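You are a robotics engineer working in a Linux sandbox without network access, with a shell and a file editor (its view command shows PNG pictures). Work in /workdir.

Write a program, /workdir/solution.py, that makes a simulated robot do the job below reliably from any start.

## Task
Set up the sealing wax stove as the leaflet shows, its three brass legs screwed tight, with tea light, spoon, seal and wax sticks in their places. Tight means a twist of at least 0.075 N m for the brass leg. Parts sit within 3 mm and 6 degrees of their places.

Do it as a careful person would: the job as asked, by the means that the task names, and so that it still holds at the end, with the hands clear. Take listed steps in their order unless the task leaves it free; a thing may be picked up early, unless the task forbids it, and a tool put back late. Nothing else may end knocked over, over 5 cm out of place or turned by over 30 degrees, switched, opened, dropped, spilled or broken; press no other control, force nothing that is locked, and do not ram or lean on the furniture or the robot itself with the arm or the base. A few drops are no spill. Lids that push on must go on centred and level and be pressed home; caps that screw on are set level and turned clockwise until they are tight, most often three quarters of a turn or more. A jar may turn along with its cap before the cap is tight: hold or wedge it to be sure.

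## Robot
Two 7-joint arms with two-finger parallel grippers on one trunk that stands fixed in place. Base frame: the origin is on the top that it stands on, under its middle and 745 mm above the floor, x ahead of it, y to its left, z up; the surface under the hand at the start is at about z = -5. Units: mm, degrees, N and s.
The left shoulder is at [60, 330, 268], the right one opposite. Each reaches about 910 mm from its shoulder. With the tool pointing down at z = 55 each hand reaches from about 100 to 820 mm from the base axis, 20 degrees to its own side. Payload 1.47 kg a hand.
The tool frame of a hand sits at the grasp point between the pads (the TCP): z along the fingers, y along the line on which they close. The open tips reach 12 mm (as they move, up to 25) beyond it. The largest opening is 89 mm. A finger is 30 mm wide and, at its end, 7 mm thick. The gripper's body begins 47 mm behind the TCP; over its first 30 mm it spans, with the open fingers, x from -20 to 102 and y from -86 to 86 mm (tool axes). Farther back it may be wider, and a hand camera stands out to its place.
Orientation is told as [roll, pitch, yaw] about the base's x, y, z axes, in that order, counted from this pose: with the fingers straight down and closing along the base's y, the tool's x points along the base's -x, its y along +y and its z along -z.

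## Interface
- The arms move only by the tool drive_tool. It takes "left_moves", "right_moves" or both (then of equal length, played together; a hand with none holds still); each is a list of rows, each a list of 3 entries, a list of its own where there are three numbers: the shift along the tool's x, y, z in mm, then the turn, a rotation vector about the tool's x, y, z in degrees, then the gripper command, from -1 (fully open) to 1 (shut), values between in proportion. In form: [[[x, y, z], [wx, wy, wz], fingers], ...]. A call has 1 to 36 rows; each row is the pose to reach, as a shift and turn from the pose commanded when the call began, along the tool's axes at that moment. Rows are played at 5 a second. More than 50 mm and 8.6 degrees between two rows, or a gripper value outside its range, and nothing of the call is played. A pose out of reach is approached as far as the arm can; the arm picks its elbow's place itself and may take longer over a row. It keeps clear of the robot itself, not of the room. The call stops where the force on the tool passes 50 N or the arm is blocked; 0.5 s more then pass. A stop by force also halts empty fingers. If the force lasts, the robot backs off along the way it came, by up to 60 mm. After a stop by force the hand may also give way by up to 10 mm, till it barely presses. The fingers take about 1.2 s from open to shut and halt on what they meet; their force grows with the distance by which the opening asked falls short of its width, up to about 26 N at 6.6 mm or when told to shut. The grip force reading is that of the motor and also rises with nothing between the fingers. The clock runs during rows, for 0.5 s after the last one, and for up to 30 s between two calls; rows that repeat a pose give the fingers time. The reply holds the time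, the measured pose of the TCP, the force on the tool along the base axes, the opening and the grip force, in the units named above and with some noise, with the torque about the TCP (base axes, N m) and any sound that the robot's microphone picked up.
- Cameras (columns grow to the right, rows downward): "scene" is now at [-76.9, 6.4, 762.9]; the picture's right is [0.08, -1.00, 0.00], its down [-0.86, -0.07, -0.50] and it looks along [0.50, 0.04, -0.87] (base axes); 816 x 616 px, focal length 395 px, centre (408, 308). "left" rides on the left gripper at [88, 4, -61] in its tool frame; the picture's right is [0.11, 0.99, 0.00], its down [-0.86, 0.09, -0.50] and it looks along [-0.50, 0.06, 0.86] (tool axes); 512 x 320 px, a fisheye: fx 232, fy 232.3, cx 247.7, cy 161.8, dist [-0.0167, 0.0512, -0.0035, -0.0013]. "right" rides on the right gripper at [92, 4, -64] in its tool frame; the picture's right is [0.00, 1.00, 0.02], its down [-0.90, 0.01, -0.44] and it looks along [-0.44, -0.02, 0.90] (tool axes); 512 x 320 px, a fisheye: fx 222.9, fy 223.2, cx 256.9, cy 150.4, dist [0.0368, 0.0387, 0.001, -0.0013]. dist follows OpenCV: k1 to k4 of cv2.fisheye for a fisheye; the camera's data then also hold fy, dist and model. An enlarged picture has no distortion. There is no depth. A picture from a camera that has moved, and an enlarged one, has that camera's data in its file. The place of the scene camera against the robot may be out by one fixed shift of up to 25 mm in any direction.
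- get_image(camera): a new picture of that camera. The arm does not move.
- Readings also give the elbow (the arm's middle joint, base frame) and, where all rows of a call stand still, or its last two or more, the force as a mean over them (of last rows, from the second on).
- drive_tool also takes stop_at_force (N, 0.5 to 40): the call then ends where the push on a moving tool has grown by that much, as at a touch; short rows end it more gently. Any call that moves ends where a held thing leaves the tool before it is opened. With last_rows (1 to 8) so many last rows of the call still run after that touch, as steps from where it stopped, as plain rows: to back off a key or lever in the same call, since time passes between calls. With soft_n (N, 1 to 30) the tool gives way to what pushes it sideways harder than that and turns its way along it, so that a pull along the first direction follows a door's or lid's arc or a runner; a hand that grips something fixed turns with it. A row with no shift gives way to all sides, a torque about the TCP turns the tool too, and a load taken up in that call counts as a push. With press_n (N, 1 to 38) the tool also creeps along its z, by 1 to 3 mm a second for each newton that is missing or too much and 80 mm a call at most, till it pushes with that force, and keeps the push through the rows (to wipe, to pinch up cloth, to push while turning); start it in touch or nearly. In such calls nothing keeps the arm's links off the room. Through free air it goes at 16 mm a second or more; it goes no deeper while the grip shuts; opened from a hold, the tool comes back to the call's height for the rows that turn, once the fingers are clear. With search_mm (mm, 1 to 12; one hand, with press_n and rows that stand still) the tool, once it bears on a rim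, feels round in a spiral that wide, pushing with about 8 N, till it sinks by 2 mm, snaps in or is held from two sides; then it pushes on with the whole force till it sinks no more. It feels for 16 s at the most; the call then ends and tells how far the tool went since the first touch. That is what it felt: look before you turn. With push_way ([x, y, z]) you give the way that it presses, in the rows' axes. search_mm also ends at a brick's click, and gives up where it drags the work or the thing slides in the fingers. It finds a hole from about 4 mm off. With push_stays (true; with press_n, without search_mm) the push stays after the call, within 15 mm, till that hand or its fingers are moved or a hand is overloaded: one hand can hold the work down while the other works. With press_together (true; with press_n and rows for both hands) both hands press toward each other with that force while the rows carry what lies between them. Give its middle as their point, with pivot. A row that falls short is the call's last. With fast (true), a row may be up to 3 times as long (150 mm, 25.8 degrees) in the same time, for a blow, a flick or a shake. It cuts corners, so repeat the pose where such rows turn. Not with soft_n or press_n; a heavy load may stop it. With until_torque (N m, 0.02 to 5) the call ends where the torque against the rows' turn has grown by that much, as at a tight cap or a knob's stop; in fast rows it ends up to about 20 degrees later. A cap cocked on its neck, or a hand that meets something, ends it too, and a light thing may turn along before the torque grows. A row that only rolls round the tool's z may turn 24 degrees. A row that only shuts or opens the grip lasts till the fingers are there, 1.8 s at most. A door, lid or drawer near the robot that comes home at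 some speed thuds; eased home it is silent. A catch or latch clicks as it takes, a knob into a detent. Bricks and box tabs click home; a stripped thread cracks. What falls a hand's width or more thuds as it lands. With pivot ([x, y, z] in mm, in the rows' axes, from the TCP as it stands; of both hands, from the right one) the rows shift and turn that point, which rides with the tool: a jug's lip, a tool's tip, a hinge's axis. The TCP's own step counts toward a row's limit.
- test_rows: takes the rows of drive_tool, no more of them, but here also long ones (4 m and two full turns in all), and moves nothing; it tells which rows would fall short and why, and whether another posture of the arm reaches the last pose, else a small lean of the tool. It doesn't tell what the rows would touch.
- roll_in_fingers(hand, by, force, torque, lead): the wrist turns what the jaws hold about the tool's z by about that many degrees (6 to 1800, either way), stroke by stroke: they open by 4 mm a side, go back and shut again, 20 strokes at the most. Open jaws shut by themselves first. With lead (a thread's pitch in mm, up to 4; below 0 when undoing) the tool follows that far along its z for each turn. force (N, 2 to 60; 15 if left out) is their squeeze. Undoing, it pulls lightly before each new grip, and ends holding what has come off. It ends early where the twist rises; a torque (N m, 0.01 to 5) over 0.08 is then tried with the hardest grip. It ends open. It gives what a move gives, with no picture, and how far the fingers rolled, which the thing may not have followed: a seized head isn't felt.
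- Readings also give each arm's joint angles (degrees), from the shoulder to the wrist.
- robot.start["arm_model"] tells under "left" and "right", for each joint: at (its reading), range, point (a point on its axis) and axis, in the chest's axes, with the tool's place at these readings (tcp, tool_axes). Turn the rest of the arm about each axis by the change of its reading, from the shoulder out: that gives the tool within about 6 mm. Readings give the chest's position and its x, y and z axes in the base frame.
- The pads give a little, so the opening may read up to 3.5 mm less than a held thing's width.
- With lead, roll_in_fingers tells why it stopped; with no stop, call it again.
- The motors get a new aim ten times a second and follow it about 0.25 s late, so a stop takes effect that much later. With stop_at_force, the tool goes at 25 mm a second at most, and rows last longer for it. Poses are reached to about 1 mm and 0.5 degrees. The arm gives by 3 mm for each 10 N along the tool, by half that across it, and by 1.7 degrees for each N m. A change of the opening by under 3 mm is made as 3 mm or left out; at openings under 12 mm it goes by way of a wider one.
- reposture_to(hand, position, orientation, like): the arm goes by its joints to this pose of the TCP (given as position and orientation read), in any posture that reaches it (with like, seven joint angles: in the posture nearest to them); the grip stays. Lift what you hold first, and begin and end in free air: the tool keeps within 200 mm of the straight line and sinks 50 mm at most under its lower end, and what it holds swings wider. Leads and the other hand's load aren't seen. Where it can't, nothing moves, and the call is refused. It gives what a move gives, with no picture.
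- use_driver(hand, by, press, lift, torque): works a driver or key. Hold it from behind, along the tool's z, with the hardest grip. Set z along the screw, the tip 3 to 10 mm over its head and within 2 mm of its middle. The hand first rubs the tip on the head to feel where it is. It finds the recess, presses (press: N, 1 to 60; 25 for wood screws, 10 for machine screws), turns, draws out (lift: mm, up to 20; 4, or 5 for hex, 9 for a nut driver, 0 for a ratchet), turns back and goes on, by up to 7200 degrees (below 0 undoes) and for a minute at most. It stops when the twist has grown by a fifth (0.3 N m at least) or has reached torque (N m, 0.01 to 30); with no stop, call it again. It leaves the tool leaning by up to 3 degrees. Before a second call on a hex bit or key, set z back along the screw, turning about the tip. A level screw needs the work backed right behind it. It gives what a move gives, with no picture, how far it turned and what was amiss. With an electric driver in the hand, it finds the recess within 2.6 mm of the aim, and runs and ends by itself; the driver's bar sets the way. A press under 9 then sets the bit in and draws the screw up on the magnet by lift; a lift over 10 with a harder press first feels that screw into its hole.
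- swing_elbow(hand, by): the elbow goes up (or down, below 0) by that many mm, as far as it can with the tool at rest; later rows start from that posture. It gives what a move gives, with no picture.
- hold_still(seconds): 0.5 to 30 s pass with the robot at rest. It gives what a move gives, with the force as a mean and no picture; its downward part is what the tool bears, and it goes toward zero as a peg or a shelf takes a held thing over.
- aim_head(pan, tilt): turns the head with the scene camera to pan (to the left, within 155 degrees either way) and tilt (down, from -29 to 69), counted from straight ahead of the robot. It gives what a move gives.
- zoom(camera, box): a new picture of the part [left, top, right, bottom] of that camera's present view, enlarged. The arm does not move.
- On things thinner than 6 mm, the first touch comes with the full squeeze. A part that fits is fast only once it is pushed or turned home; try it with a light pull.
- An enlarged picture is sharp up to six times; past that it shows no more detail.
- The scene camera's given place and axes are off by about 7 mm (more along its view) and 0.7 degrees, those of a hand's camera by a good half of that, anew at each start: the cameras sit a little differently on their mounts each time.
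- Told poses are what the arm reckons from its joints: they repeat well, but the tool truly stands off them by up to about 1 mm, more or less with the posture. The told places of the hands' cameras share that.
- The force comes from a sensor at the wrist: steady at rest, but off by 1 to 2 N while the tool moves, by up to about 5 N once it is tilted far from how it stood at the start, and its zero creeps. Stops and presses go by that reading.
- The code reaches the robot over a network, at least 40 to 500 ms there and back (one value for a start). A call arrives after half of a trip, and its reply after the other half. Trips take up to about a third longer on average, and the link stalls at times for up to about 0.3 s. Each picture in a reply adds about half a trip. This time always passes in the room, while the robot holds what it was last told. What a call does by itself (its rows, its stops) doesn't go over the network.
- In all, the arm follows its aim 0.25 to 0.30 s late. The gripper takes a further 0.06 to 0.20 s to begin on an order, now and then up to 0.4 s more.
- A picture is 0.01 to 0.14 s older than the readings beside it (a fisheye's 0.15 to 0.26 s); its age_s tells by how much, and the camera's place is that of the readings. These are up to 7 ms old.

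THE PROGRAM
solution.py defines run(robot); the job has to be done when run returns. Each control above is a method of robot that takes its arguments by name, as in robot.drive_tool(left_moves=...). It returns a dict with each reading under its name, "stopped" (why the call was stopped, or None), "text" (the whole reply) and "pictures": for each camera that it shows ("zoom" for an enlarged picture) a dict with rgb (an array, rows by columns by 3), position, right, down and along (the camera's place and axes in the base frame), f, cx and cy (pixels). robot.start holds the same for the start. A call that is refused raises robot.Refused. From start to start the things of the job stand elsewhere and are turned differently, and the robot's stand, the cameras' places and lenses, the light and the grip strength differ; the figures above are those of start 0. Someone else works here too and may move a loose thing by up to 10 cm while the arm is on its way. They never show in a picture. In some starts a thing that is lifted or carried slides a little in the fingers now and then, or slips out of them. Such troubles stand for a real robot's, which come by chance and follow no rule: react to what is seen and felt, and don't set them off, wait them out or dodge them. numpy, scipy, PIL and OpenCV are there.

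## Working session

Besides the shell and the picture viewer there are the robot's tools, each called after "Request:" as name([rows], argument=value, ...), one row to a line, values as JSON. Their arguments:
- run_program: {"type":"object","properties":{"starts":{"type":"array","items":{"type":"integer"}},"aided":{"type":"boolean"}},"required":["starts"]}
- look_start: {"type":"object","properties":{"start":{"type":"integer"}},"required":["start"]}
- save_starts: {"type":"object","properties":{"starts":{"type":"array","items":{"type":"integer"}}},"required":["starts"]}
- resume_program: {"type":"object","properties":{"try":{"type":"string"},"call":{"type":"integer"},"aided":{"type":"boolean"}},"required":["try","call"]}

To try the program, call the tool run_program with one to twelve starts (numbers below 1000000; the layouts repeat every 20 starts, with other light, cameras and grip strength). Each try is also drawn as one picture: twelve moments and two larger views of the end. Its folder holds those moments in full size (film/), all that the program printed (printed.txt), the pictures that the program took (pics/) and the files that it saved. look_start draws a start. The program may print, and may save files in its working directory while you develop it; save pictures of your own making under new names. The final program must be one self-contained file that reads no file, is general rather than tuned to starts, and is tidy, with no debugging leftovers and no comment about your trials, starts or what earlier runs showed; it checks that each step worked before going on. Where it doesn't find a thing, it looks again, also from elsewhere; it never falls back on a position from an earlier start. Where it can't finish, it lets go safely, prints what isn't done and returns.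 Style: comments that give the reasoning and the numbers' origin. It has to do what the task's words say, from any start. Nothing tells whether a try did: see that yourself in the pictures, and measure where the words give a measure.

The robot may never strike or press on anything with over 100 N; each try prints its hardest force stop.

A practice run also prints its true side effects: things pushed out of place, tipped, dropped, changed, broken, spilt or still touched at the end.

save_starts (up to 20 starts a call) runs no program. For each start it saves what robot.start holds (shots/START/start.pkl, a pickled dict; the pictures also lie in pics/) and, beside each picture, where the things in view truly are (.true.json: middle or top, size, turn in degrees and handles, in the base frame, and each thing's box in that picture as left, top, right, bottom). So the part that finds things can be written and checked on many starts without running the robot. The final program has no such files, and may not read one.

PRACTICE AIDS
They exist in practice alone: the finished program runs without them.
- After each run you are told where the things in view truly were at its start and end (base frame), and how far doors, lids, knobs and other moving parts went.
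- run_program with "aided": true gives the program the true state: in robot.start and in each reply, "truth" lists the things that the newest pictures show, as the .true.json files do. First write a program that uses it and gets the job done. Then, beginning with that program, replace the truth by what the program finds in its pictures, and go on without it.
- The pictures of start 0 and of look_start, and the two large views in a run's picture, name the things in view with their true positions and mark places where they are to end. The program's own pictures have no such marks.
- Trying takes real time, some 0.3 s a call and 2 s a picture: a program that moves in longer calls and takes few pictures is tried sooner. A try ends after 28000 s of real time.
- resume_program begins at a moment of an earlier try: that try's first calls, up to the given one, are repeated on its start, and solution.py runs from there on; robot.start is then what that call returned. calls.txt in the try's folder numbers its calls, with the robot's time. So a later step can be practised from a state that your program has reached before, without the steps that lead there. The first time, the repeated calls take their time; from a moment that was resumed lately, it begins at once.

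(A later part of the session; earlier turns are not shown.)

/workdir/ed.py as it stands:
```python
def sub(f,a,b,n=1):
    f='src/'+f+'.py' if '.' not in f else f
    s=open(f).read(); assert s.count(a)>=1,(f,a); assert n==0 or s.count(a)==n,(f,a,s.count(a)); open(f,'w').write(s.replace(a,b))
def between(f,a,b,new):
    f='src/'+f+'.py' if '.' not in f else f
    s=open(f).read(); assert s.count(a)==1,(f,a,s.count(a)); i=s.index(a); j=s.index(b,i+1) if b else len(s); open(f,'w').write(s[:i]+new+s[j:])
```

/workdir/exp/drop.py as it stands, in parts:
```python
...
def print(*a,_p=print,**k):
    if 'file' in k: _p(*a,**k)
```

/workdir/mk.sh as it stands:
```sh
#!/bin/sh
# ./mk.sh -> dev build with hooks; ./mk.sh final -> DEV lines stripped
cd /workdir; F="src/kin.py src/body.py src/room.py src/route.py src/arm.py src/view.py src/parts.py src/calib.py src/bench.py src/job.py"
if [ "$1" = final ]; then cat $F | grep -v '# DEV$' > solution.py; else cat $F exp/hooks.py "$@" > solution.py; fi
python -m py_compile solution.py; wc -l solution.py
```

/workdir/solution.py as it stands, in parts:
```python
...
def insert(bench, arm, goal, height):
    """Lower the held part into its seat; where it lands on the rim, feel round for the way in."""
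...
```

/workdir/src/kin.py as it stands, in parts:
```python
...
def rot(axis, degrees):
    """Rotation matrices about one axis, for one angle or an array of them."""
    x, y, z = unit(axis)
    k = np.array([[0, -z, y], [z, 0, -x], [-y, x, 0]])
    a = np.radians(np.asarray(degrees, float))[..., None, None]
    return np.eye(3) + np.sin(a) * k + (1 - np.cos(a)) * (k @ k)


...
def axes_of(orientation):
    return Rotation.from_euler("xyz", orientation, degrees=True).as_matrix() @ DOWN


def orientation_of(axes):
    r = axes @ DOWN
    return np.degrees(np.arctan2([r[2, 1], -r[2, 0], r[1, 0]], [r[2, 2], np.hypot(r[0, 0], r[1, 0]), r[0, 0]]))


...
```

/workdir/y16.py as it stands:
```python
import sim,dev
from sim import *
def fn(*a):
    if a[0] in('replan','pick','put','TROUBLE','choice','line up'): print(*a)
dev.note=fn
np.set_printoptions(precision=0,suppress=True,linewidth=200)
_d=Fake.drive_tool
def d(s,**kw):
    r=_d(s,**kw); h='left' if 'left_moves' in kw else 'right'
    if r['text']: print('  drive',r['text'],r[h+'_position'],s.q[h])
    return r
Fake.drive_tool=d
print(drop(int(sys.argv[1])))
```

```bash
cd /workdir && sed -n 1,270p src/job.py
```

```text
# ---- Planning a pick and place ----

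def leeway(bench, thing, ways, width):
    """For each way of the hand, (cost, opening): the widest opening round this width that leaves room to spare."""
    ways = np.reshape(ways, (-1, 3, 4, 4))
    ways = np.concatenate([ways, (ways[:, 1:] + ways[:, :-1]) / 2], 1)
    others = [solid for solid in bench.solids(thing) if solid not in bench.floors]
    costs, openings = np.full(len(ways), np.inf), np.zeros(len(ways))
    open_cases = np.arange(len(ways))
    for play, price in ((16, 0), (8, 5), (4.5, 14)):
        if len(open_cases):
            opening = min(width + play, WIDE)
            shape = np.r_[hand_spheres(opening), hand_spheres(width)]
            shape[shape[:, 3] > 12, 3] += 3  # the gripper's body is known less well than its fingers
            spheres = carried(ways[open_cases], shape)
            room, floor = gaps(spheres, others, 8.0).min((1, 2)), gaps(spheres, bench.floors, 2.0).min((1, 2))
            enough = np.minimum(room - 0.8, floor - 0.5) > -bench.whim / 25  # after setbacks, a brush is worth the try
            cost = np.where(enough, price + 0.8 * (8 - room) ** 2 + 80 * np.maximum(0.5 - floor, 0), np.inf)
            better = cost < costs[open_cases]
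            costs[open_cases[better]], openings[open_cases[better]] = cost[better], opening
            open_cases = open_cases[(cost > 5) & (np.minimum(room, floor) > -7)]
    return zip(costs, openings)


def ways_to(tool, width, top):
    """The ways (above, near, tool) to a hold on a part whose top is so high; at near, the tips just clear it."""
    up = unit(Z - tool[:3, 1] * tool[2, 1])  # out between the pads
    rise = max(top - apply(tool, [(x, 0, tip_reach(width)) for x in (-16, 16)])[:, 2].min() + 5, 18)
    slant = 0.25 * up - tool[:3, 2]  # nearly along the fingers, which get closer to the trunk low down than higher up
    for out in [up] + [slant] * int(tool[2, 2] > -0.85 and trunk_room(tool) < 15):
        near = shifted(tool, out * rise / (out @ up))
        yield [shifted(near, 25 * Z - 40 * tool[:3, 2]), near, tool]


def picks(bench, thing):
    """(cost, way, grip, width, opening, fit for seating) for each hold that the hand has room for, the best first."""
    if not thing.upright:
        thing.pose = alike(thing, thing.pose, pose(axes=np.array([Z, np.cross(thing.pose[:3, 2], Z), 0 * Z]).T))
    top = apply(thing.pose, thing.points)[:, 2].max()
    found = []
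    for cost, hold, width, seats in thing.holds():
        tools = [tool for tool in thing.pose @ np.array(thing.turns()) @ hold
                 if tool[2, 2] < -0.42 and abs(tool[2, 1]) < 0.53]
        ways = [way for tool in tools for way in ways_to(tool, width, top)
                if trunk_room(np.array(way)).min() > 2 - bench.whim / 10]
        for way, (price, opening) in zip(ways, leeway(bench, thing, ways, width)):
            if price < np.inf:
                price += 50 * abs(way[2][2, 1]) + 12 * max(0, 3 - trunk_room(np.array(way)).min())
                for miss in thing.misses:  # within about 30 mm and 20 degrees of a failed pick, it may fail again
                    price += 45 * np.exp(-(((way[1] - miss) / [0.5, 0.5, 0.5, 30]) ** 2).sum())
                found.append((cost + price, way, inv(hold), width, opening, seats))
    return bench.ranked(found)


def seat_goals(thing):
    return [(0, thing.seat @ turn) for turn in thing.turns()]


def spot_goals(bench, thing, axes):
    """(cost, pose) for setting a part down with these axes, at any turn, on bare and roomy places of the mat."""
    rest = shifted(thing.resting(axes), -axes @ thing.middle * [1, 1, 0])
    spots = bench.on_board(list(product(range(-280, 281, 35), range(-100, 141, 30), [-22])))
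    others = [solid for solid in bench.solids(thing) if solid not in bench.floors[:2]]
    room = gaps(as_spheres(spots + 8 * Z), others, 90.0)
    room -= np.hypot(*apply(rest, thing.points)[:, :2].T).max()
    cost = 0.05 * np.linalg.norm(spots - thing.seat[:3, 3], axis=1) + 0.4 * np.maximum(0, 55 - room)
    chosen = []
    for i in np.argsort(cost):
        if len(chosen) < 6 and all(np.linalg.norm(spots[i] - spots[j]) > 60 for j in chosen):
            chosen.append(i)
    goals = []
    for i, turn in product(chosen, rot(Z, range(0, 360, 20))):
        at = shifted(pose(axes=turn) @ rest, spots[i])
        if gaps(carried(at, thing.spheres()), others).min() > 14:
            # To stand up one that lies, the hand leans over its top end: that should point sideways and into free room.
            free = gaps(as_spheres(at[:3, 3] + np.outer((130, 220), at[:3, 2] + 0.35 * Z)), others + TRUNK, 110.0).min()
            goals.append((cost[i] + 15 * abs(at[0, 2]) + 0.4 * (110 - free), at))
    return goals


def placing(bench, arm, thing, grip, width, goals, seating):
    """(cost, q, arm, way, goal, opening) for the best of the goals that the arm can bring the part to, or None."""
    near = 10 + thing.entry * seating
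    above = max(near + 25, 90 + (bench.base.pose - thing.seat)[2, 3]) if seating else 55  # 90 clears the fork
    ways = [[shifted(goal @ inv(grip), Z * up) for up in (above, near, 0)] for _, goal in goals]
    scene_eye, options = camera_pose(bench.camera.lens)[:3, 3], []
    for (cost, goal), way, (price, opening) in zip(goals, ways, leeway(bench, thing, ways, width)):
        if price < np.inf:
            # The scene camera should see the part in the hand too, and from another side than the hand's camera.
            points = apply(way[1] @ grip, thing.points[::7])
            seen = in_sight(scene_eye, points, carried(way[1], hand_spheres(width))).mean()
            along = unit(scene_eye - points[0]) @ unit((way[1] @ arm.bracket)[:3, 3] - points[0])
            lean = np.degrees(np.arccos(np.clip(-way[1][2, 2], -1, 1)))  # a level hand needs a long way round
            cost += price + 30 * (1 - seen) + 40 * max(0, along - 0.5) + max(0, lean - 47)
            options.append((cost, arm, way, goal, opening))
    if seating and type(thing) is Leg and len(options) < len(goals):
        return None  # the hand has to turn right round there
    return bench.cheapest(options, np.r_[hand_spheres(width), carried(grip, thing.spheres())], bench.solids(thing))


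def plan(bench, thing, holds, goals, seating):
    """(cost, q, arm, way, grip, width, opening) for the best pick from which a goal can be reached, or None."""
    solids, placings, blocked, found, limit = bench.solids(), {}, set(), [], np.inf
    for cost, way, grip, width, opening, seats in holds:
        if len(found) > 40 or cost > limit:
            break
        for arm in bench.arms if seats or not seating else []:
            # Holds that differ only by a turn about the vertical place alike; those that only shift reach alike.
            kind = (arm, width, *np.round((goals[0][1] @ inv(grip))[2], 2), round(np.linalg.norm(grip[:3, 3])),
                    round(grip[0, 3]))
            bearing = (arm, *np.round(way[2][:3, :3], 2).flat)
            if bearing in blocked or not placings.get(kind, True):
                continue
            posture = arm.posture_for(way, hand_spheres(opening), solids)
            if not posture:
                blocked.add(bearing)
                continue
            if kind not in placings:
                placings[kind] = placing(bench, arm, thing, grip, width, goals, seating)
            if placings[kind]:
                stretch = 0.04 * np.linalg.norm(thing.centre - arm.chain.point[0])
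                found.append((cost + 0.2 * posture[0] + placings[kind][0] + stretch, posture[1], arm, way, grip,
                              width, opening))
                limit = min(limit, cost + 25)
    return min(found, key=first, default=None)


# ---- Carrying it out ----

def last_look(bench, thing, arm):
    """How far the part lies from where the hand expects it. At this distance the arm's own error drops out."""
    view, solids = bench.look(arm, thing.centre, thing.radius + 20), bench.solids(thing)
    at = fit(thing, [view], thing.pose, (3, 3, 0.01, 0.01, 0.01, 0.3), solids)
    shift, across = apply(at - thing.pose, thing.middle), arm.aim[:3, 1]
    judge(bench, "near", thing, [view], at, rating_of(thing, [view], at, solids))  # DEV
    if not thing.upright:  # the camera may look along it, and only the way across it matters
        shift = across * (shift @ across)
    if rating_of(thing, [view], at, solids) < 0.21 or np.linalg.norm(shift) > 3.5:  # a bare place rates about 0.1
        raise Trouble(f"the {thing.name} is no longer where it was")
    return shift


def close_on(arm, thing, width, opening):
    """Grip a part. A stick that is taken askew wedges in its holder, so the jaws turn the way that it twists them."""
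    for _ in range(4):
        zero = arm.read("torque")[2]
        # Far enough under its width for the full squeeze, yet not shut, as the tips go deeper on their way.
        arm.drive(opening=max(width - 11, 0))
        torque = arm.read("torque")[2] - zero
        askew = abs(torque) > 0.025  # N m, twice the sensor's noise; 0.045 presses a stick on its holder with 4 N
        if abs(torque) < 0.045 and -4.5 < arm.opening - width < (0.7 if askew else 3):
            return
        arm.drive(opening=opening)
        if not askew:
            break
        arm.drive(pose(thing.centre, rot(Z, 8 * np.sign(torque))) @ shifted(arm.aim, -thing.centre))
    raise Trouble(f"the fingers missed the {thing.name}")


def pick(bench, thing, q, arm, way, grip, width, opening):
    above, near, tool = way
    note("pick", thing.name, arm.hand, tool[:3, 3], orientation_of(tool[:3, :3]), "open", opening, "q", q)  # DEV
    thing.misses.append(near)  # until it has worked
    arm.other.rest()
    arm.drive(opening=opening)
    arm.travel(q, way)
    arm.approach(above, near)
    try:
        shift = last_look(bench, thing, arm)
        for aside in np.outer((0, 1.2, -1.2), tool[:3, 1]):  # the ring leaves the jaws less than a millimetre of room
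            arm.settle_at(shifted(near, shift + aside))
            arm.touch(shifted(tool, shift + aside), 2.5)
            if np.linalg.norm((arm.measured() - tool)[:3, 3] - shift - aside) < 2.5:
                break
            arm.drive(shifted(near, shift + aside), step=5)
        else:
            raise Trouble(f"the fingers met something beside the {thing.name}")
        close_on(arm, thing, width, opening)
        clasp = arm.aim
        arm.held, arm.grip, thing.pose = thing, grip, None
        arm.nominal = grip  # DEV
        if type(thing) is Leg and tool[2, 2] < -0.99 and apart(thing, tool @ grip, thing.seat)[0] < 5:
            screw(arm, thing)  # it is on its stud already, and its thread may have taken
        elif arm.touch(shifted(clasp, (near - tool)[:3, 3]), 5):  # a part that jams in its holder would lift the board
            arm.touch(clasp)
            arm.held, thing.pose = None, tool @ grip
            arm.drive(opening=opening)
            raise Trouble(f"the {thing.name} is stuck")
        thing.misses = []
    finally:
        arm.withdraw(shifted(arm.aim, (near - tool)[:3, 3] * (near - arm.aim)[2, 3] / (near - tool)[2, 3]), above)


def sighting(bench, eye, arm, seating):
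    """A view of the held part; over the base it is shifted to fit the base itself. Gives the shift too."""
    thing, at = arm.held, arm.measured() @ arm.grip
    view = bench.look(eye, apply(at, thing.middle / 2), thing.radius + 35)
    stray = np.zeros(3)
    if seating:
        thing.pose, base = at, bench.base
        stray = (base.pose - fit(base, [view], base.pose, (1, 1, 0.01, 0.001, 0.001, 0.001), bench.solids(),
                                 (2.5, 1.5, 1)))[:3, 3]
        thing.pose, view.told = None, shifted(view.told, stray)
    return view, stray


def in_fingers(thing, views, tool, grip, opening, solids):
    """(rating, pose) of a held part if it has kept its place in the fingers, and the same if it has slid."""
    at = tool @ grip
    # It slides and turns in the plane of the pads.
    shifts = np.array(list(product(np.arange(-12, 12.1, 1.5), [0], np.arange(-12, 15.1, 1.5)))) @ tool[:3, :3].T
    pads, tried = tool @ pose((0, 0, tip_reach(opening) - 6 - thing.swivel)), []
    for pitch, roll in product(range(-24, 25, 6), range(-thing.swivel, thing.swivel + 1, 4)):
        turned = pads @ pose(axes=from_rotvec([roll, pitch, 0])) @ inv(pads) @ at
        ratings = sum(rate(thing, view, turned, shifts, 1.5, solids) for view in views)
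        tried.append((ratings.max(), shifted(turned, shifts[ratings.argmax()])))
    starts = [at] + [start for _, start in sorted(tried, key=first)[-2:]]
    spread = (5, 0.4 + thing.swivel / 4, 5, 1 + thing.swivel / 2, 8, 3)
    return (best_fit(thing, views, [at], (0.7, 0.3, 0.4, 0.2, 0.3, 0.5), solids, tool[:3, :3]),
            best_fit(thing, views, starts, spread, solids, tool[:3, :3]))


def weigh_up(bench, arm, seating):
    """Correct arm.grip by what the cameras show; gives how far the arm truly stands from its told place."""
    thing, solids = arm.held, bench.solids()
    own, stray = sighting(bench, arm, arm, seating)
    views, tool = [own, sighting(bench, None, arm, seating)[0]], shifted(arm.measured(), stray)
    if seating:
        with suppress(Trouble):  # the other hand sees best how it leans between the pads, where it has room to look
            points = apply(tool @ arm.grip, thing.points[thing.points[:, 2] < 10][::5])
            bench.hover(points, distance=250, arms=[arm.other], abeam=tool[:3, 1])
            views.append(sighting(bench, arm.other, arm, seating)[0])
        arm.other.rest()
    kept, slid = in_fingers(thing, views, tool, arm.grip, arm.opening, solids)
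    own_gain = rating_of(thing, [own], slid[1], solids) / rating_of(thing, [own], kept[1], solids)
    rating, at = slid if slid[0] > 1.1 * kept[0] and own_gain > 1.12 else kept
    judge(bench, "held", arm.held, views, at, rating)  # DEV
    change = inv(tool) @ at @ inv(arm.grip)  # DEV
    note("grip change", apply(inv(tool) @ at - arm.grip, thing.middle), rotvec(change[:3, :3]), "kept %.2f slid %.2f own %.2f" % (kept[0], slid[0], own_gain))  # DEV
    arm.grip = inv(tool) @ at
    return stray


def line_up(bench, arm, goal, height, seating):
    """Bring the held part to a height straight over the goal; gives the tool's told pose with the part at the goal."""
    thing = arm.held
    for _ in range(4):
        stray = weigh_up(bench, arm, seating)
        now = arm.measured() @ arm.grip
        wanted = shifted(alike(thing, goal, now), -stray)
        tool = wanted @ inv(arm.grip)
        off, turned = apart(thing, shifted(wanted, height * Z), now)
        note("line up", off, turned)  # DEV
        if turned > 25:
            raise Trouble(f"the {thing.name} has turned too far in the fingers")
        arm.settle_at(shifted(tool, height * Z))
        if off < 2 and turned < 2:
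            break
    return tool


def put(bench, arm, width, goals, seating):
    """Carry the held part to the best of the goals, lower it until it bears, and let go."""
    thing = arm.held
    choice = placing(bench, arm, thing, arm.grip, width, goals, seating)
    if not choice:
        raise Trouble(f"no room to set the {thing.name} down")
    _, q, _, way, goal, opening = choice
```

```bash
cd /workdir && sed -n 270,520p src/job.py
```

```text
    _, q, _, way, goal, opening = choice
    above, near, tool = way
    note("put", thing.name, seating, tool[:3, 3], orientation_of(tool[:3, :3]), "open", opening, "q", q)  # DEV
    height = (near - tool)[2, 3]
    arm.other.rest()
    arm.travel(q, way)
    arm.approach(above, near)
    try:
        if seating:
            insert(bench, arm, goal, height)
        else:
            tool = line_up(bench, arm, goal, height, False)
            arm.touch(shifted(tool, -10 * Z))
            note("short of mat", (arm.measured() - tool)[2, 3])  # DEV
            if (arm.measured() - tool)[2, 3] > 6:
                raise Trouble(f"something lies where the {thing.name} was to go")
        if seating and type(thing) is Leg:
            screw(arm, thing)
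        arm.held, thing.pose = None, goal
        arm.drive(opening=opening)
    finally:
        rise = max((above - arm.aim)[2, 3], height + 15)
        arm.withdraw(shifted(arm.aim, (height + 15) * Z), shifted(arm.aim, rise * Z))


def insert(bench, arm, goal, height):
    """Lower the held part into its seat; where it lands on the rim, feel round for the way in."""
    thing = arm.held
    proud = 5 if type(thing) is Leg else 2.3  # a leg sinks only to the start of its thread, 3.3 mm above its seat
    for _ in range(3):
        tool = line_up(bench, arm, goal, height, True)
        arm.touch(shifted(tool, -2.5 * Z))
        note("short of seat", arm.measured()[2, 3] - tool[2, 3])  # DEV
        if (arm.measured() - tool)[2, 3] > proud:
            arm.drive(settle=2, press_n=6, search_mm=2.5, push_way=(-arm.aim[2, :3]).tolist())
            note("short of seat after search", arm.measured()[2, 3] - tool[2, 3])  # DEV
        if (arm.measured() - tool)[2, 3] <= proud:
            return
        arm.drive(shifted(tool, height * Z), step=4)
    raise Trouble(f"the {thing.name} does not go into its seat")


TIGHT = 0.1  # N m: the 0.075 that the task asks for, and the wrist sensor's noise


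def twist(arm, leg):
    """Turn a leg on with the full grip until the pads slip on it; gives the twist that it stood."""
    arm.drive(opening=leg.width + 8)
    if arm.spare_roll() < 60:
        arm.drive(arm.aim @ pose(axes=rot(Z, -60)), turn=20)
    arm.wait(2)
    zero, twists = arm.read("torque")[2], []
    arm.drive(opening=0)
    for _ in range(7):
        arm.drive(arm.aim @ pose(axes=rot(Z, 7)), turn=3.5, settle=0)
        twists.append(arm.read("torque")[2] - zero)
    arm.drive(opening=leg.width + 8)
    note("twist", np.array(twists), np.mean(twists[2:]))  # DEV
    return np.percentile(twists[2:], 75)  # single readings dip, as the pads stick and slip


def screw(arm, leg):
    """Screw tight the leg that the hand has just set on its stud; its thread is about three turns long."""
    # A quarter turn about the stud lets the thread take before the fingers let go to centre themselves.
    stud, start = pose((arm.measured() @ arm.grip)[:3, 3]), arm.aim
    arm.play([stud @ pose(-Z * turn / 360, rot(Z, -turn)) @ inv(stud) @ start
              for turn in np.linspace(0, np.clip(arm.spare_roll(), 1, 90), 16)[1:]], until_torque=0.12)
    arm.held, leg.pose = None, leg.seat
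    arm.drive(opening=leg.width + 10)
    hold = next(leg.holds())[1]
    arm.settle_at(alike(leg, stud, arm.aim @ inv(hold)) @ hold)
    rolled = 0
    for _ in range(3):  # a call rolls for a minute, about 1000 degrees; the pitch is a millimetre
        reply = arm.move("roll_in_fingers", None, hand=arm.hand, by=1800, lead=leg.scale, torque=TIGHT)
        rolled += reply["fingers rolled"]
        if reply["stopped"]:
            if rolled < 500:  # stiff so early, it sits cocked on its stud
                break
            stood = twist(arm, leg)
            if stood > 0.85 * TIGHT or "torque asked" in reply["stopped"]:
                print(f"Leg tight at {stood:.3f} N m.")
                leg.done = True
                return
    arm.move("roll_in_fingers", None, hand=arm.hand, by=-min(rolled + 360, 1800), lead=-leg.scale)
    arm.drive(opening=leg.width - 11)
    if arm.opening > leg.width - 4:
        arm.held, arm.grip, leg.pose = leg, inv(hold), None
    raise Trouble(f"the {leg.name} does not screw tight")


def is_seated(bench, thing):
    """Whether close views from several sides show the part in its place, well within the 3 mm and 6 degrees asked."""
    bench.check_base()
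    solids, views = bench.solids(thing), []
    upper = apply(thing.seat, thing.points[thing.points[:, 2] > thing.middle[2]][::9])
    starts = [thing.seat, shifted(thing.seat, 0.7 * thing.entry * Z)]
    for _ in range(4):
        views.append(bench.look(bench.hover(upper, views, but=thing), thing.centre, thing.radius + 35))
        if len(views) > 1:
            rating, at = best_fit(thing, views, starts, (2, 2, 3, 3, 3, 4), solids)
            judge(bench, "seated", thing, views, at, rating)  # DEV
            note("seated?", apply(at - thing.seat, thing.middle), apart(thing, at, thing.seat)[1])  # DEV
            at = thing.verified(views, at, solids) if rating > 0.33 else None  # seated, it rates about 0.5
            if at is not None and np.less(apart(thing, at, thing.seat), (2.5, 5)).all():
                return True
    return False


# ---- The job ----

REGRIP = 70  # what one more pick and place is worth, in the costs of awkward holds and postures


def move(bench, thing, due):
    """Move a part into its seat, if that is due, or else to a roomy spot on the mat, as upright as the hand manages.

    Two easy moves are better than a cramped one. Gives whether a hand had room for any.
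    """
    # It is never laid down, and from a roomy spot it is moved only to bring it nearer to upright.
    stands = [axes for axes in thing.stands if axes[2, 2] - thing.pose[2, 2] > (0.3 if thing.parked else -0.9)]
    holds, choices = picks(bench, thing), []
    for detours, axes in enumerate([None] * int(due and thing.upright) + stands):
        if all(cost > REGRIP * detours + 50 for cost, *_ in choices):  # hardly any move costs under 50
            goals = seat_goals(thing) if axes is None else spot_goals(bench, thing, axes)
            choice = plan(bench, thing, holds, goals, axes is None) if goals else None
            note("choice", detours, choice and choice[0])  # DEV
            if choice:
                choices.append((choice[0] + REGRIP * detours, goals, axes is None, *choice[1:]))
    if choices:
        _, goals, seating, q, arm, way, grip, width, opening = min(choices, key=first)
        pick(bench, thing, q, arm, way, grip, width, opening)
        if arm.held:
            put(bench, arm, width, goals, seating)
        thing.parked_at = None if seating else thing.centre
        thing.done = thing.done or seating and is_seated(bench, thing)
    return bool(choices)


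def advance(bench, thing):
    """One pick and place that brings a part nearer to its seat, or that takes a neighbour out of its way."""
    bench.check_base()
    bench.check_others(thing)
    bench.locate(thing)
    if move(bench, thing, True):
        return
    for other in bench.neighbours(thing, thing.seat if thing.parked else thing.pose):
        if not other.parked and (thing.upright or not thing.parked):  # one that was laid badly is just laid anew
            bench.locate(other)
            if move(bench, other, False):
                return
    thing.parked_at = None
    raise Trouble(f"no hand can bring the {thing.name} to its seat")


def clear_hands(bench):
    """Set down whatever a hand still holds: on a bare spot if it gets there, else gently right below."""
    for arm, attempt in product(bench.arms, range(5)):
        thing = arm.held
        with suppress(*SETBACKS):
            if thing and attempt < 4:
                bench.whim = 20 * attempt
                bench.check_base()
                bench.check_others(thing)
                weigh_up(bench, arm, False)
                goals = [(cost + 60 * i, at) for i, axes in enumerate(thing.stands)
                         for cost, at in spot_goals(bench, thing, axes)]
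                put(bench, arm, arm.opening, goals, False)
            elif thing:
                start = arm.aim
                arm.touch(shifted(start, -start[2, 3] * Z), 4)
                arm.held, thing.lost_at = None, arm.aim[:3, 3]
                arm.drive(opening=min(arm.opening + 8, WIDE))
                arm.drive(start)
    with suppress(*SETBACKS):
        bench.rest()


def seat_all(bench, things):
    """Seat parts among which the order is free; one that gives trouble waits for the others."""
    for _ in range(24 * len(things)):
        thing = min((thing for thing in things if not thing.done), key=lambda thing: thing.setbacks, default=None)
        if thing is None:
            return
        if thing.setbacks > 9:
            break
        try:
            bench.whim = min(20 * thing.setbacks, 60)
            advance(bench, thing)
        except SETBACKS as trouble:
            print(f"Setback: {trouble}.")
            note("TROUBLE", trouble, "" if isinstance(trouble, Trouble) else "CRASH " + traceback.format_exc())  # DEV
            thing.setbacks += not isinstance(trouble, Slip)  # a slip says nothing against the way chosen
            clear_hands(bench)
    raise Trouble(f"the {things[0].name} cannot be seated")


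def still_seated(bench, thing):
    """A quick look by the scene camera, and close ones only if that leaves doubt."""
    view = bench.look(None, thing.centre, 110)
    rating = rating_of(thing, [view], thing.seat, bench.solids(thing), 1.2)
    judge(bench, "still", thing, [view], thing.seat, rating)  # DEV
    return rating > thing.sure or is_seated(bench, thing)


def set_up_stove(bench):
    for pan in (0, 20, -20, None):
        try:
            bench.set_up()
            break
        except SETBACKS as trouble:
            if pan is None:
                raise
            print(f"Setback: {trouble}.")
            note("TROUBLE", trouble, "" if isinstance(trouble, Trouble) else "CRASH " + traceback.format_exc())  # DEV
            bench.whim += 20
            bench.turn_head(pan)
    things = bench.things
    for _ in range(3):
        for step in (things[:3], things[3:4], things[4:5], things[5:6], things[6:7], things[7:]):  # as in the leaflet
            seat_all(bench, step)
        bench.rest()
        bench.check_base()
        # Later work can only have disturbed what lies open; the spoon vouches for the ring that it rests on.
        for thing in things[5:]:
            thing.done = still_seated(bench, thing)
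        if all(thing.done for thing in things):
            break


def run(robot):
    bench = Bench(robot)
    try:
        set_up_stove(bench)
    except SETBACKS as trouble:
        print(f"Giving up: {trouble}.")
        note("GIVING UP", trouble)  # DEV
    except Exception:  # DEV
        note("CRASH", traceback.format_exc()); print("CRASH"); STATE["limit"] = 10**9  # DEV
    finish(bench)  # DEV
    if bench.fixed:
        clear_hands(bench)
    left = [thing.name for thing in bench.things if not thing.done] if bench.things else ["all parts"]
    print(f"Not in place: {', '.join(left)}." if left else "The stove is set up.")
```

```bash
cd /workdir && python - <<'E'
from ed import *
sub('src/kin.py','''    return np.degrees(np.arctan2([r[2, 1], -r[2, 0], r[1, 0]], [r[2, 2], np.hypot(r[0, 0], r[1, 0]), r[0, 0]]))
''','''    yaw = np.degrees(np.arctan2(r[1, 0], r[0, 0]))
    r = rot(Z, -yaw) @ r  # at a pitch of 90 degrees any yaw will do, as long as the roll is reckoned from it
    return np.r_[np.degrees(np.arctan2([-r[1, 2], -r[2, 0]], [r[1, 1], r[0, 0]])), yaw]
''')
E
./mk.sh; python - <<'E'
import sys; sys.path.insert(0,'/workdir')
from solution import *
rng=np.random.default_rng(0); w=0
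for i in range(3000):
    o=rng.uniform(-180,180,3); o[1]=[90,-90,rng.uniform(-90,90)][i%3]
    A=axes_of(o); w=max(w,np.abs(axes_of(orientation_of(A))-A).max())
print(w)
E
timeout 500 python y16.py 1114 | cut -c1-220 | tail -20
```

```text
2310 solution.py
8.881784197001252e-16
choice 0 127.59605006764917
choice 1 95.16758799593552
pick red wax stick left [ 240. -198.   37.] [  0.   0. -70.] open 26.658645219341032 q [  42.   27.   34.  104.  -18.   54. -167.]
put red wax stick False [390. 149.  82.] [ 180.   90. -100.] open 26.658645219341032 q [ -11.   26.    0.  136.   70.   96. -162.]
line up 0.003959317147991431 0.0027921150169631414
choice 0 36.26039639495685
pick red wax stick left [386. 128.  91.] [ -0.  -0. 170.] open 26.658645219341032 q [ 33. -13.  -1. 139.  -0.  55.  22.]
put red wax stick True [319. -63.  98.] [   0.    0. -179.] open 26.658645219341032 q [ 55.   2.   1. 119.  -0.  59.  58.]
line up 0.0016959923995180863 0.002794727905483641
1114 8s room29 [218. -36. -16.] redL0>90@200 redL0>0@121
```

```bash
cd /workdir && cat src/bench.py
```

```text
# ---- Keeping track of the bench ----

BENCH_EDGE = list(product((-450, -150, 150, 450), [-380]))  # in the board's frame: the strip behind the robot's feet


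class Bench:
    """The robot at its bench: what it knows of the things there, and how it looks for them."""

    def __init__(self, robot):
        self.robot, self.readings = robot, dict(robot.start)
        self.arms = [Arm(self, "left"), Arm(self, "right")]
        self.camera = Camera("scene", robot.start["pictures"]["scene"])
        self.things, self.fixed = [], []
        self.rng = np.random.default_rng(0)
        self.whim = 0.0  # chance added to the costs of all choices after a setback, so that they do not just repeat

    def call(self, name, **arguments):
        try:
            reply = getattr(self.robot, name)(**arguments)
        except self.robot.Refused as refusal:
            note("REFUSED", name, refusal)  # DEV
            raise Refusal(str(refusal)) from None
        self.readings.update(reply)
        trace(self, name, arguments, reply)  # DEV
        return reply

    def lay_out(self, frame, scale):
        self.base, self.board = Base("base", scale), Board("board", scale)
        self.base.pose = self.board.pose = frame
        self.move_base(np.eye(4))

    def move_base(self, by):
        """Take note that the base has moved, with the seats and all that sits in them."""
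        self.base.pose = by @ self.base.pose
        board, base = self.board.solids(), self.base.solids()
        self.floors = [board[0], board[-1], base[0]]
        self.fixed = MAST + FEET + walls(pose(self.on_board((0, 20, -22)), self.board.pose[:3, :3])) + board + base
        for thing in self.things:
            thing.seat = by @ thing.seat
            thing.pose = thing.seat if thing.done else thing.pose

    def on_board(self, points):
        """Points of the board's frame, at the kit's scale, in the robot's."""
        return apply(self.board.pose, np.multiply(points, self.board.scale))

    def solids(self, but=None):
        """All that the hand must keep off. Until the parts are known, that is a layer as tall as the tallest."""
        if not self.things:
            return self.fixed + [Solid(self.base.pose, (-600, -400, -40), (600, 200, 60))]
        return self.fixed + [solid for thing in self.known(but) for solid in thing.solids()]

    def known(self, but=None):
        return [thing for thing in self.things if thing.pose is not None and thing is not but]

    def neighbours(self, thing, at):
        """The loose parts that a hand and its camera may meet at a part in a pose, the nearest first."""
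        spheres = carried(at, thing.spheres())
        others = [(gaps(spheres, other.solids(), 200.0).min(), other) for other in self.known(thing) if not other.done]
        return [other for gap, other in sorted(others, key=first) if gap < 160]

    def ranked(self, options):
        """The options (cost, ...) from the cheapest on."""
        return sorted([(cost + self.whim * self.rng.random(), *more) for cost, *more in options], key=first)

    def cheapest(self, options, shape, solids):
        """(cost, q, arm, way, ...) for the best option (cost, arm, way, ...) with a posture q for it, or None."""
        found = []
        for cost, arm, way, *more in self.ranked(options)[:150]:
            if len(found) > 7 or found and cost > min(map(first, found)) - 2:
                break
            posture = arm.posture_for(way, arm.shape() if shape is None else shape, solids)
            if posture:
                found.append((cost + 0.2 * posture[0], posture[1], arm, way, *more))
        return min(found, key=first, default=None)

    def look(self, arm, centre, radius):
        """An enlarged view of a ball, by an arm's camera or, with None, by the scene camera."""
        if arm:
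            arm.wait(0.5)  # a picture is up to a quarter second older than the readings
        camera = arm.camera if arm else self.camera
        told = arm.measured() @ arm.bracket if arm else camera_pose(camera.lens)
        reply = self.call("zoom", camera=camera.name, box=camera.box(told, centre, radius))
        return View(reply["pictures"]["zoom"], camera, np.concatenate([each.spheres(False) for each in self.arms]))

    def rest(self):
        """Both arms out of the way; where one blocks the other's way, the other goes first."""
        left, right = self.arms
        try:
            right.rest()
        except Trouble:
            left.rest()
            right.rest()
        left.rest()

    def hover(self, points, unlike=(), distance=205, arms=None, but=None, abeam=0 * Z):
        """Bring a hand's camera to where it sees the points, from another side than the views in unlike."""
        centre, solids, blinds = points.mean(0), self.solids(), self.solids(but)
        options = []
        for arm in arms or self.arms:
            shape, now, other = arm.shape(), arm.measured(), arm.other.spheres(False)[:None if arm.other.held else 0]
            away = unit((centre - arm.chain.point[0]) * [1, 1, 0])
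            for yaw, farther, lean in product(range(0, 360, 30), (0, 60, 130), (0, -18, 18)):
                axes = rot(Z, yaw) @ DOWN @ rot(Y, lean - 38 * abeam.any())
                eye = centre - axes @ arm.bracket[:3, 2] * (distance + farther)
                tool = pose(eye - axes @ arm.bracket[:3, 3], axes)
                if gaps(carried(tool, shape), solids).min() < TRAVEL_MARGIN:
                    continue
                cost = (0.15 * farther + 0.6 * abs(lean) + 0.05 * (centre - arm.chain.point[0]) @ away
                        + 0.02 * np.linalg.norm((tool - now)[:3, 3]) + 2 * np.linalg.norm((tool - now)[:3, :3])
                        - 200 * abs(unit(eye - centre) @ abeam)
                        + 80 * (1 - in_sight(eye, points, other, blinds).mean())
                        + sum(250 * max(0, unit(eye - centre) @ unit(view.eye - centre) - 0.75) for view in unlike))
                options.append((cost, arm, [tool]))
        choice = self.cheapest(options, None, solids)
        if not choice:
            raise Trouble("no hand can look there")
        _, q, arm, way = choice
        arm.other.rest()
        arm.travel(q, way)
        return arm

    def set_up(self):
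        """Find the base, calibrate the three cameras on it, and find the parts."""
        self.things, view = [], View(self.camera.lens, self.camera)
        self.lay_out(spot_base(view, rough_base(view)), USUAL_SCALE)
        self.rest()
        scene = [self.look(None, self.on_board((0, 0, 0)), radius) for radius in (330, 150)]
        self.lay_out(spot_base(scene[0], rough_base(scene[0])), USUAL_SCALE)
        views = []
        for arm in self.arms:
            arm.camera.mount = np.eye(4)
            # Over both ends of the base, or a camera's twist could not be told from the base's.
            for x, distance in ((-70, 205), (70, 205), (0, 270), (0, 205)):
                own = [view for view in views if view.camera is arm.camera]
                self.hover(self.on_board([(x, 0, 0)]), own, distance, [arm])
                views.append(self.look(arm, self.on_board((0, 0, 0)), 135))
        self.lay_out(*calibrate(views, scene, self.base.pose))
        note("calib", self.base.pose[:3, 3], self.base.scale)  # DEV
        self.things = unpack(self.base)
        self.survey()
        top = np.mean([self.feel_base(arm) for arm in self.arms])
        self.lay_out(*calibrate(views, scene, self.base.pose, top))
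        note("calib", self.base.pose[:3, 3], self.base.scale)  # DEV
        self.things = unpack(self.base)
        self.survey()
        self.sweep()

    def turn_head(self, pan):
        self.call("aim_head", pan=pan, tilt=60)  # the board lies about 60 degrees down from the head
        self.camera = Camera("scene", self.call("get_image", camera="scene")["pictures"]["scene"])

    def feel_base(self, arm):
        """The height of the base's top, by a light touch of the finger tips on a bare corner of it."""
        opening, solids = 14.0, self.solids()
        shape, options = hand_spheres(opening), []
        for place, yaw in product(((-80, -34, 0), (-80, 34, 0), (5, -34, 0), (5, 34, 0)), (0, 180)):
            tool = pose(self.on_board(place) + Z * tip_reach(opening), self.base.pose[:3, :3] @ rot(Z, yaw) @ DOWN)
            room = gaps(carried(shifted(tool, 12 * Z), shape), solids).min()
            options += [(40 - 3 * room, arm, [shifted(tool, 95 * Z), tool])] * int(room > 4)
        choice = self.cheapest(options, shape, solids)
        if not choice:
            raise Trouble("no room to touch the base")
        _, q, _, (above, tool) = choice
        arm.other.rest()
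        arm.travel(q, [above, tool])
        arm.drive(opening=opening)
        arm.drive(shifted(tool, 13 * Z), step=10)
        if not arm.touch(shifted(tool, -12 * Z)):
            raise Trouble("the base is not where it was seen")
        top = arm.measured()[2, 3] - tip_reach(arm.opening)
        note("felt", arm.hand, top)  # DEV
        arm.drive(above)
        arm.drive(opening=WIDE)
        return top

    def lost(self):
        return [thing for thing in self.things if thing.pose is None and all(a.held is not thing for a in self.arms)]

    def taken(self, thing, view, at):
        """Whether what shows at this pose is some other, known part."""
        middle = view.project(apply(at, thing.middle)).tolist()
        for other in self.known(thing):
            if {material for material, _ in other.pieces} & {thing.pieces[0][0]}:
                hull = cv2.convexHull(view.project(apply(other.pose, other.points)).astype(np.float32))
                if cv2.pointPolygonTest(hull, middle, False) > 0:
                    return True
        return False

    def pick_out(self, views):
        """Give each lost part its best pose in these views, the clearest sightings first."""
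        kinds = {thing.name: thing for thing in self.lost()}.values()
        sightings = [(rating - kind.sure, kind.name, view, at) for kind in kinds for view in views
                     for rating, at in search(kind, view, self.floors, self.solids(), 3 if type(kind) is Leg else 1)]
        for margin, name, view, at in sorted(sightings, key=first, reverse=True):
            thing = next((thing for thing in self.lost() if thing.name == name), None)
            if thing and margin > 0.05 and not self.taken(thing, view, at):
                if all(np.linalg.norm(apply(at, thing.middle) - place) > 12 for place in thing.not_at):
                    thing.pose = at
                    judge(self, "found", thing, [view], at, margin + thing.sure)  # DEV

    def survey(self):
        """Look for the lost parts with the scene camera: on and near the board, then over the rest of the bench."""
        self.rest()
        for places in (product((-310, 0, 310), (-170, 70)), [*product((-540, 520), (-170, 70)), *BENCH_EDGE]):
            if self.lost():
                self.pick_out([self.look(None, self.on_board((x, y, 0)), 155) for x, y in places])

    def sweep(self):
        """Look for parts that are still lost with the hands' cameras.

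        The likeliest places come first: hidden from the scene camera, and near the board or where a part went missing.
        """
        points = self.on_board(list(product(range(-640, 561, 40), range(-420, 241, 40), [-15])))
        spheres = np.concatenate([arm.spheres() for arm in self.arms])
        hidden = ~in_sight(camera_pose(self.camera.lens)[:3, 3], points, spheres + [0, 0, 0, 15], self.solids())
        odds = np.exp(-np.maximum(self.floors[0].distance(points), 0) / 70)
        for place in [thing.lost_at for thing in self.lost() if thing.lost_at is not None]:
            odds += 3 * np.exp(-np.linalg.norm((points - place)[:, :2], axis=1) / 110)
        odds *= (0.15 + hidden) * (odds > 0.05)
        close = np.linalg.norm(points[:, None] - points, axis=-1) < 100
        for _ in range(24):
            if not self.lost() or not odds.any():
                break
            best = ((close @ odds) * (odds > 0)).argmax()
            try:
                view = self.look(self.hover(points[close[best] & (odds > 0)], distance=290), points[best], 150)
                odds[view.sees(points, self.solids()) & view.inside(view.project(points), 70)] = 0
                self.pick_out([view])
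            except Trouble:
                odds[close[best]] *= 0.3
            odds[best] = 0

    def seek_perched(self, thing):
        """Look from three sides where a part went missing, in case it has fallen onto the stove or another part."""
        centre, views = np.r_[thing.lost_at[:2], self.floors[0].top + 50], []
        for _ in range(3):
            views.append(self.look(self.hover(np.array([centre + 30 * Z]), views, 240), centre, 120))
        places = centre + np.mgrid[-112:113:4, -112:113:4, -56:57:4].reshape(3, -1).T
        rating, at = self.measure(thing, views, search_perched(thing, views, places, self.solids()))
        judge(self, "perched", thing, views, at, rating)  # DEV
        if rating > 0.8 * thing.sure:
            thing.pose = at

    def check_base(self):
        """Follow the base, which only stands on the mat: screwing the legs walks it by a millimetre or two."""
        base, solids = self.base, self.solids()
        view = self.look(None, base.pose[:3, 3], 150)
        at = fit(base, [view], base.pose, (5, 5, 0.001, 0.001, 0.001, 2), solids, (6, 4, 2.5, 1.5, 1))
        if rating_of(base, [view], at, solids) < 0.3:  # hidden, or pushed a long way
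            self.rest()
            view = self.look(None, base.pose[:3, 3], 230)
            solids = [solid for solid in solids if solid.distance(base.pose[:3, 3]) > 110]
            at = fit(base, [view], seek_base(base, view, base.pose, 30), (5, 5, 0.001, 0.001, 0.001, 2), solids)
        note("base", (at - self.board.pose)[:3, 3], rating_of(base, [view], at, solids))  # DEV
        if rating_of(base, [view], at, solids) > max(0.3, rating_of(base, [view], base.pose, solids)):
            self.move_base(at @ inv(base.pose))

    def check_others(self, but):
        """Notice from one scene picture whether any other loose part has left its place, and find it again."""
        view = self.look(None, self.on_board((0, -40, 0)), 330)
        for thing in self.known(but):
            solids = self.solids(thing)
            if not thing.done and view.sees(carried(thing.pose, thing.spheres())[:, :3], solids).mean() > 0.8:
                if rating_of(thing, [view], thing.pose, solids, 3) < 0.6 * thing.sure:
                    note("gone", thing.name)  # DEV
                    thing.lost_at, thing.pose = thing.centre, None
                    self.survey()

    def measure(self, thing, views, found):
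        """The best (rating, pose) that stands a closer check, of those found and those on a floor in these views."""
        solids = self.solids(thing)
        found = found + [triangulate(thing, order, at, self.floors, solids) for order in (views, views[::-1])
                         for _, at in search(thing, order[0], self.floors, solids, 1, thing.vague_rests)]
        for rating, at in sorted(found, key=first, reverse=True):
            if rating_of(thing, views[1:], at, solids) > 0.7 * thing.sure and not self.taken(thing, views[1], at):
                at = thing.verified(views, at, solids)
                if at is not None:
                    return rating, at
        return 0, thing.seat

    def locate(self, thing):
        """Measure a part's pose, and its neighbours', from two close views."""
        for _ in range(5):
            if thing.pose is None:
                self.survey()
                if thing.pose is None and thing.lost_at is not None:
                    self.seek_perched(thing)
                self.sweep()
            if thing.pose is None:
                thing.not_at = []
                raise Trouble(f"the {thing.name} is nowhere to be seen")
            points, views = carried(thing.pose, thing.spheres())[:, :3], []
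            for _ in range(2):
                arm = self.hover(points, views, but=thing)
                views.append(self.look(arm, thing.centre, thing.radius + 45))
            unmoved = triangulate(thing, views, thing.pose, self.floors, self.solids(thing))
            rating, at = self.measure(thing, views, [unmoved])
            judge(self, "locate", thing, views, at, rating)  # DEV
            if rating < thing.sure:
                thing.not_at.append(thing.centre)
                thing.lost_at, thing.pose = thing.centre if thing.lost_at is None else thing.lost_at, None
                self.pick_out([self.look(arm, points.mean(0), 150)])
                continue
            moved, thing.pose = apart(thing, at, thing.pose)[0], at
            if moved > 35:  # it lies at the border of these views
                continue
            for other in self.neighbours(thing, at):
                if np.linalg.norm(other.centre - thing.centre) < thing.radius + 40:  # within these views
                    rating, at = triangulate(other, views, other.pose, self.floors, self.solids(other))
                    if rating > other.sure and not self.taken(other, views[1], at):
                        other.pose = at
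            thing.lost_at, thing.not_at = None, []
            return
        raise Trouble(f"the {thing.name} does not show clearly")


def unpack(base):
    """The parts in the leaflet's order, each with its seat on the base."""
    s = base.scale
    kit = [(Leg("brass leg", s), STOVE_PLACE + place) for place in LEG_PLACES] + [
        (TeaLight("tea light", s), STOVE_PLACE - 8 * Z),
        (Ring("stove ring", s), STOVE_PLACE + 45 * Z),  # on the legs' shoulders
        (Spoon("spoon", s), STOVE_PLACE + 44 * Z),  # its flange on the ring, its handle in the fork
        (Seal("seal", s), SEAL_PLACE - Seal.entry * Z),
        (Stick("red", s), STICK_PLACES[0] - Stick.entry * Z),
        (Stick("blue", s), STICK_PLACES[1] - Stick.entry * Z),
    ]
    for thing, place in kit:
        thing.seat = base.pose @ pose(place * s)
    return [thing for thing, _ in kit]
```

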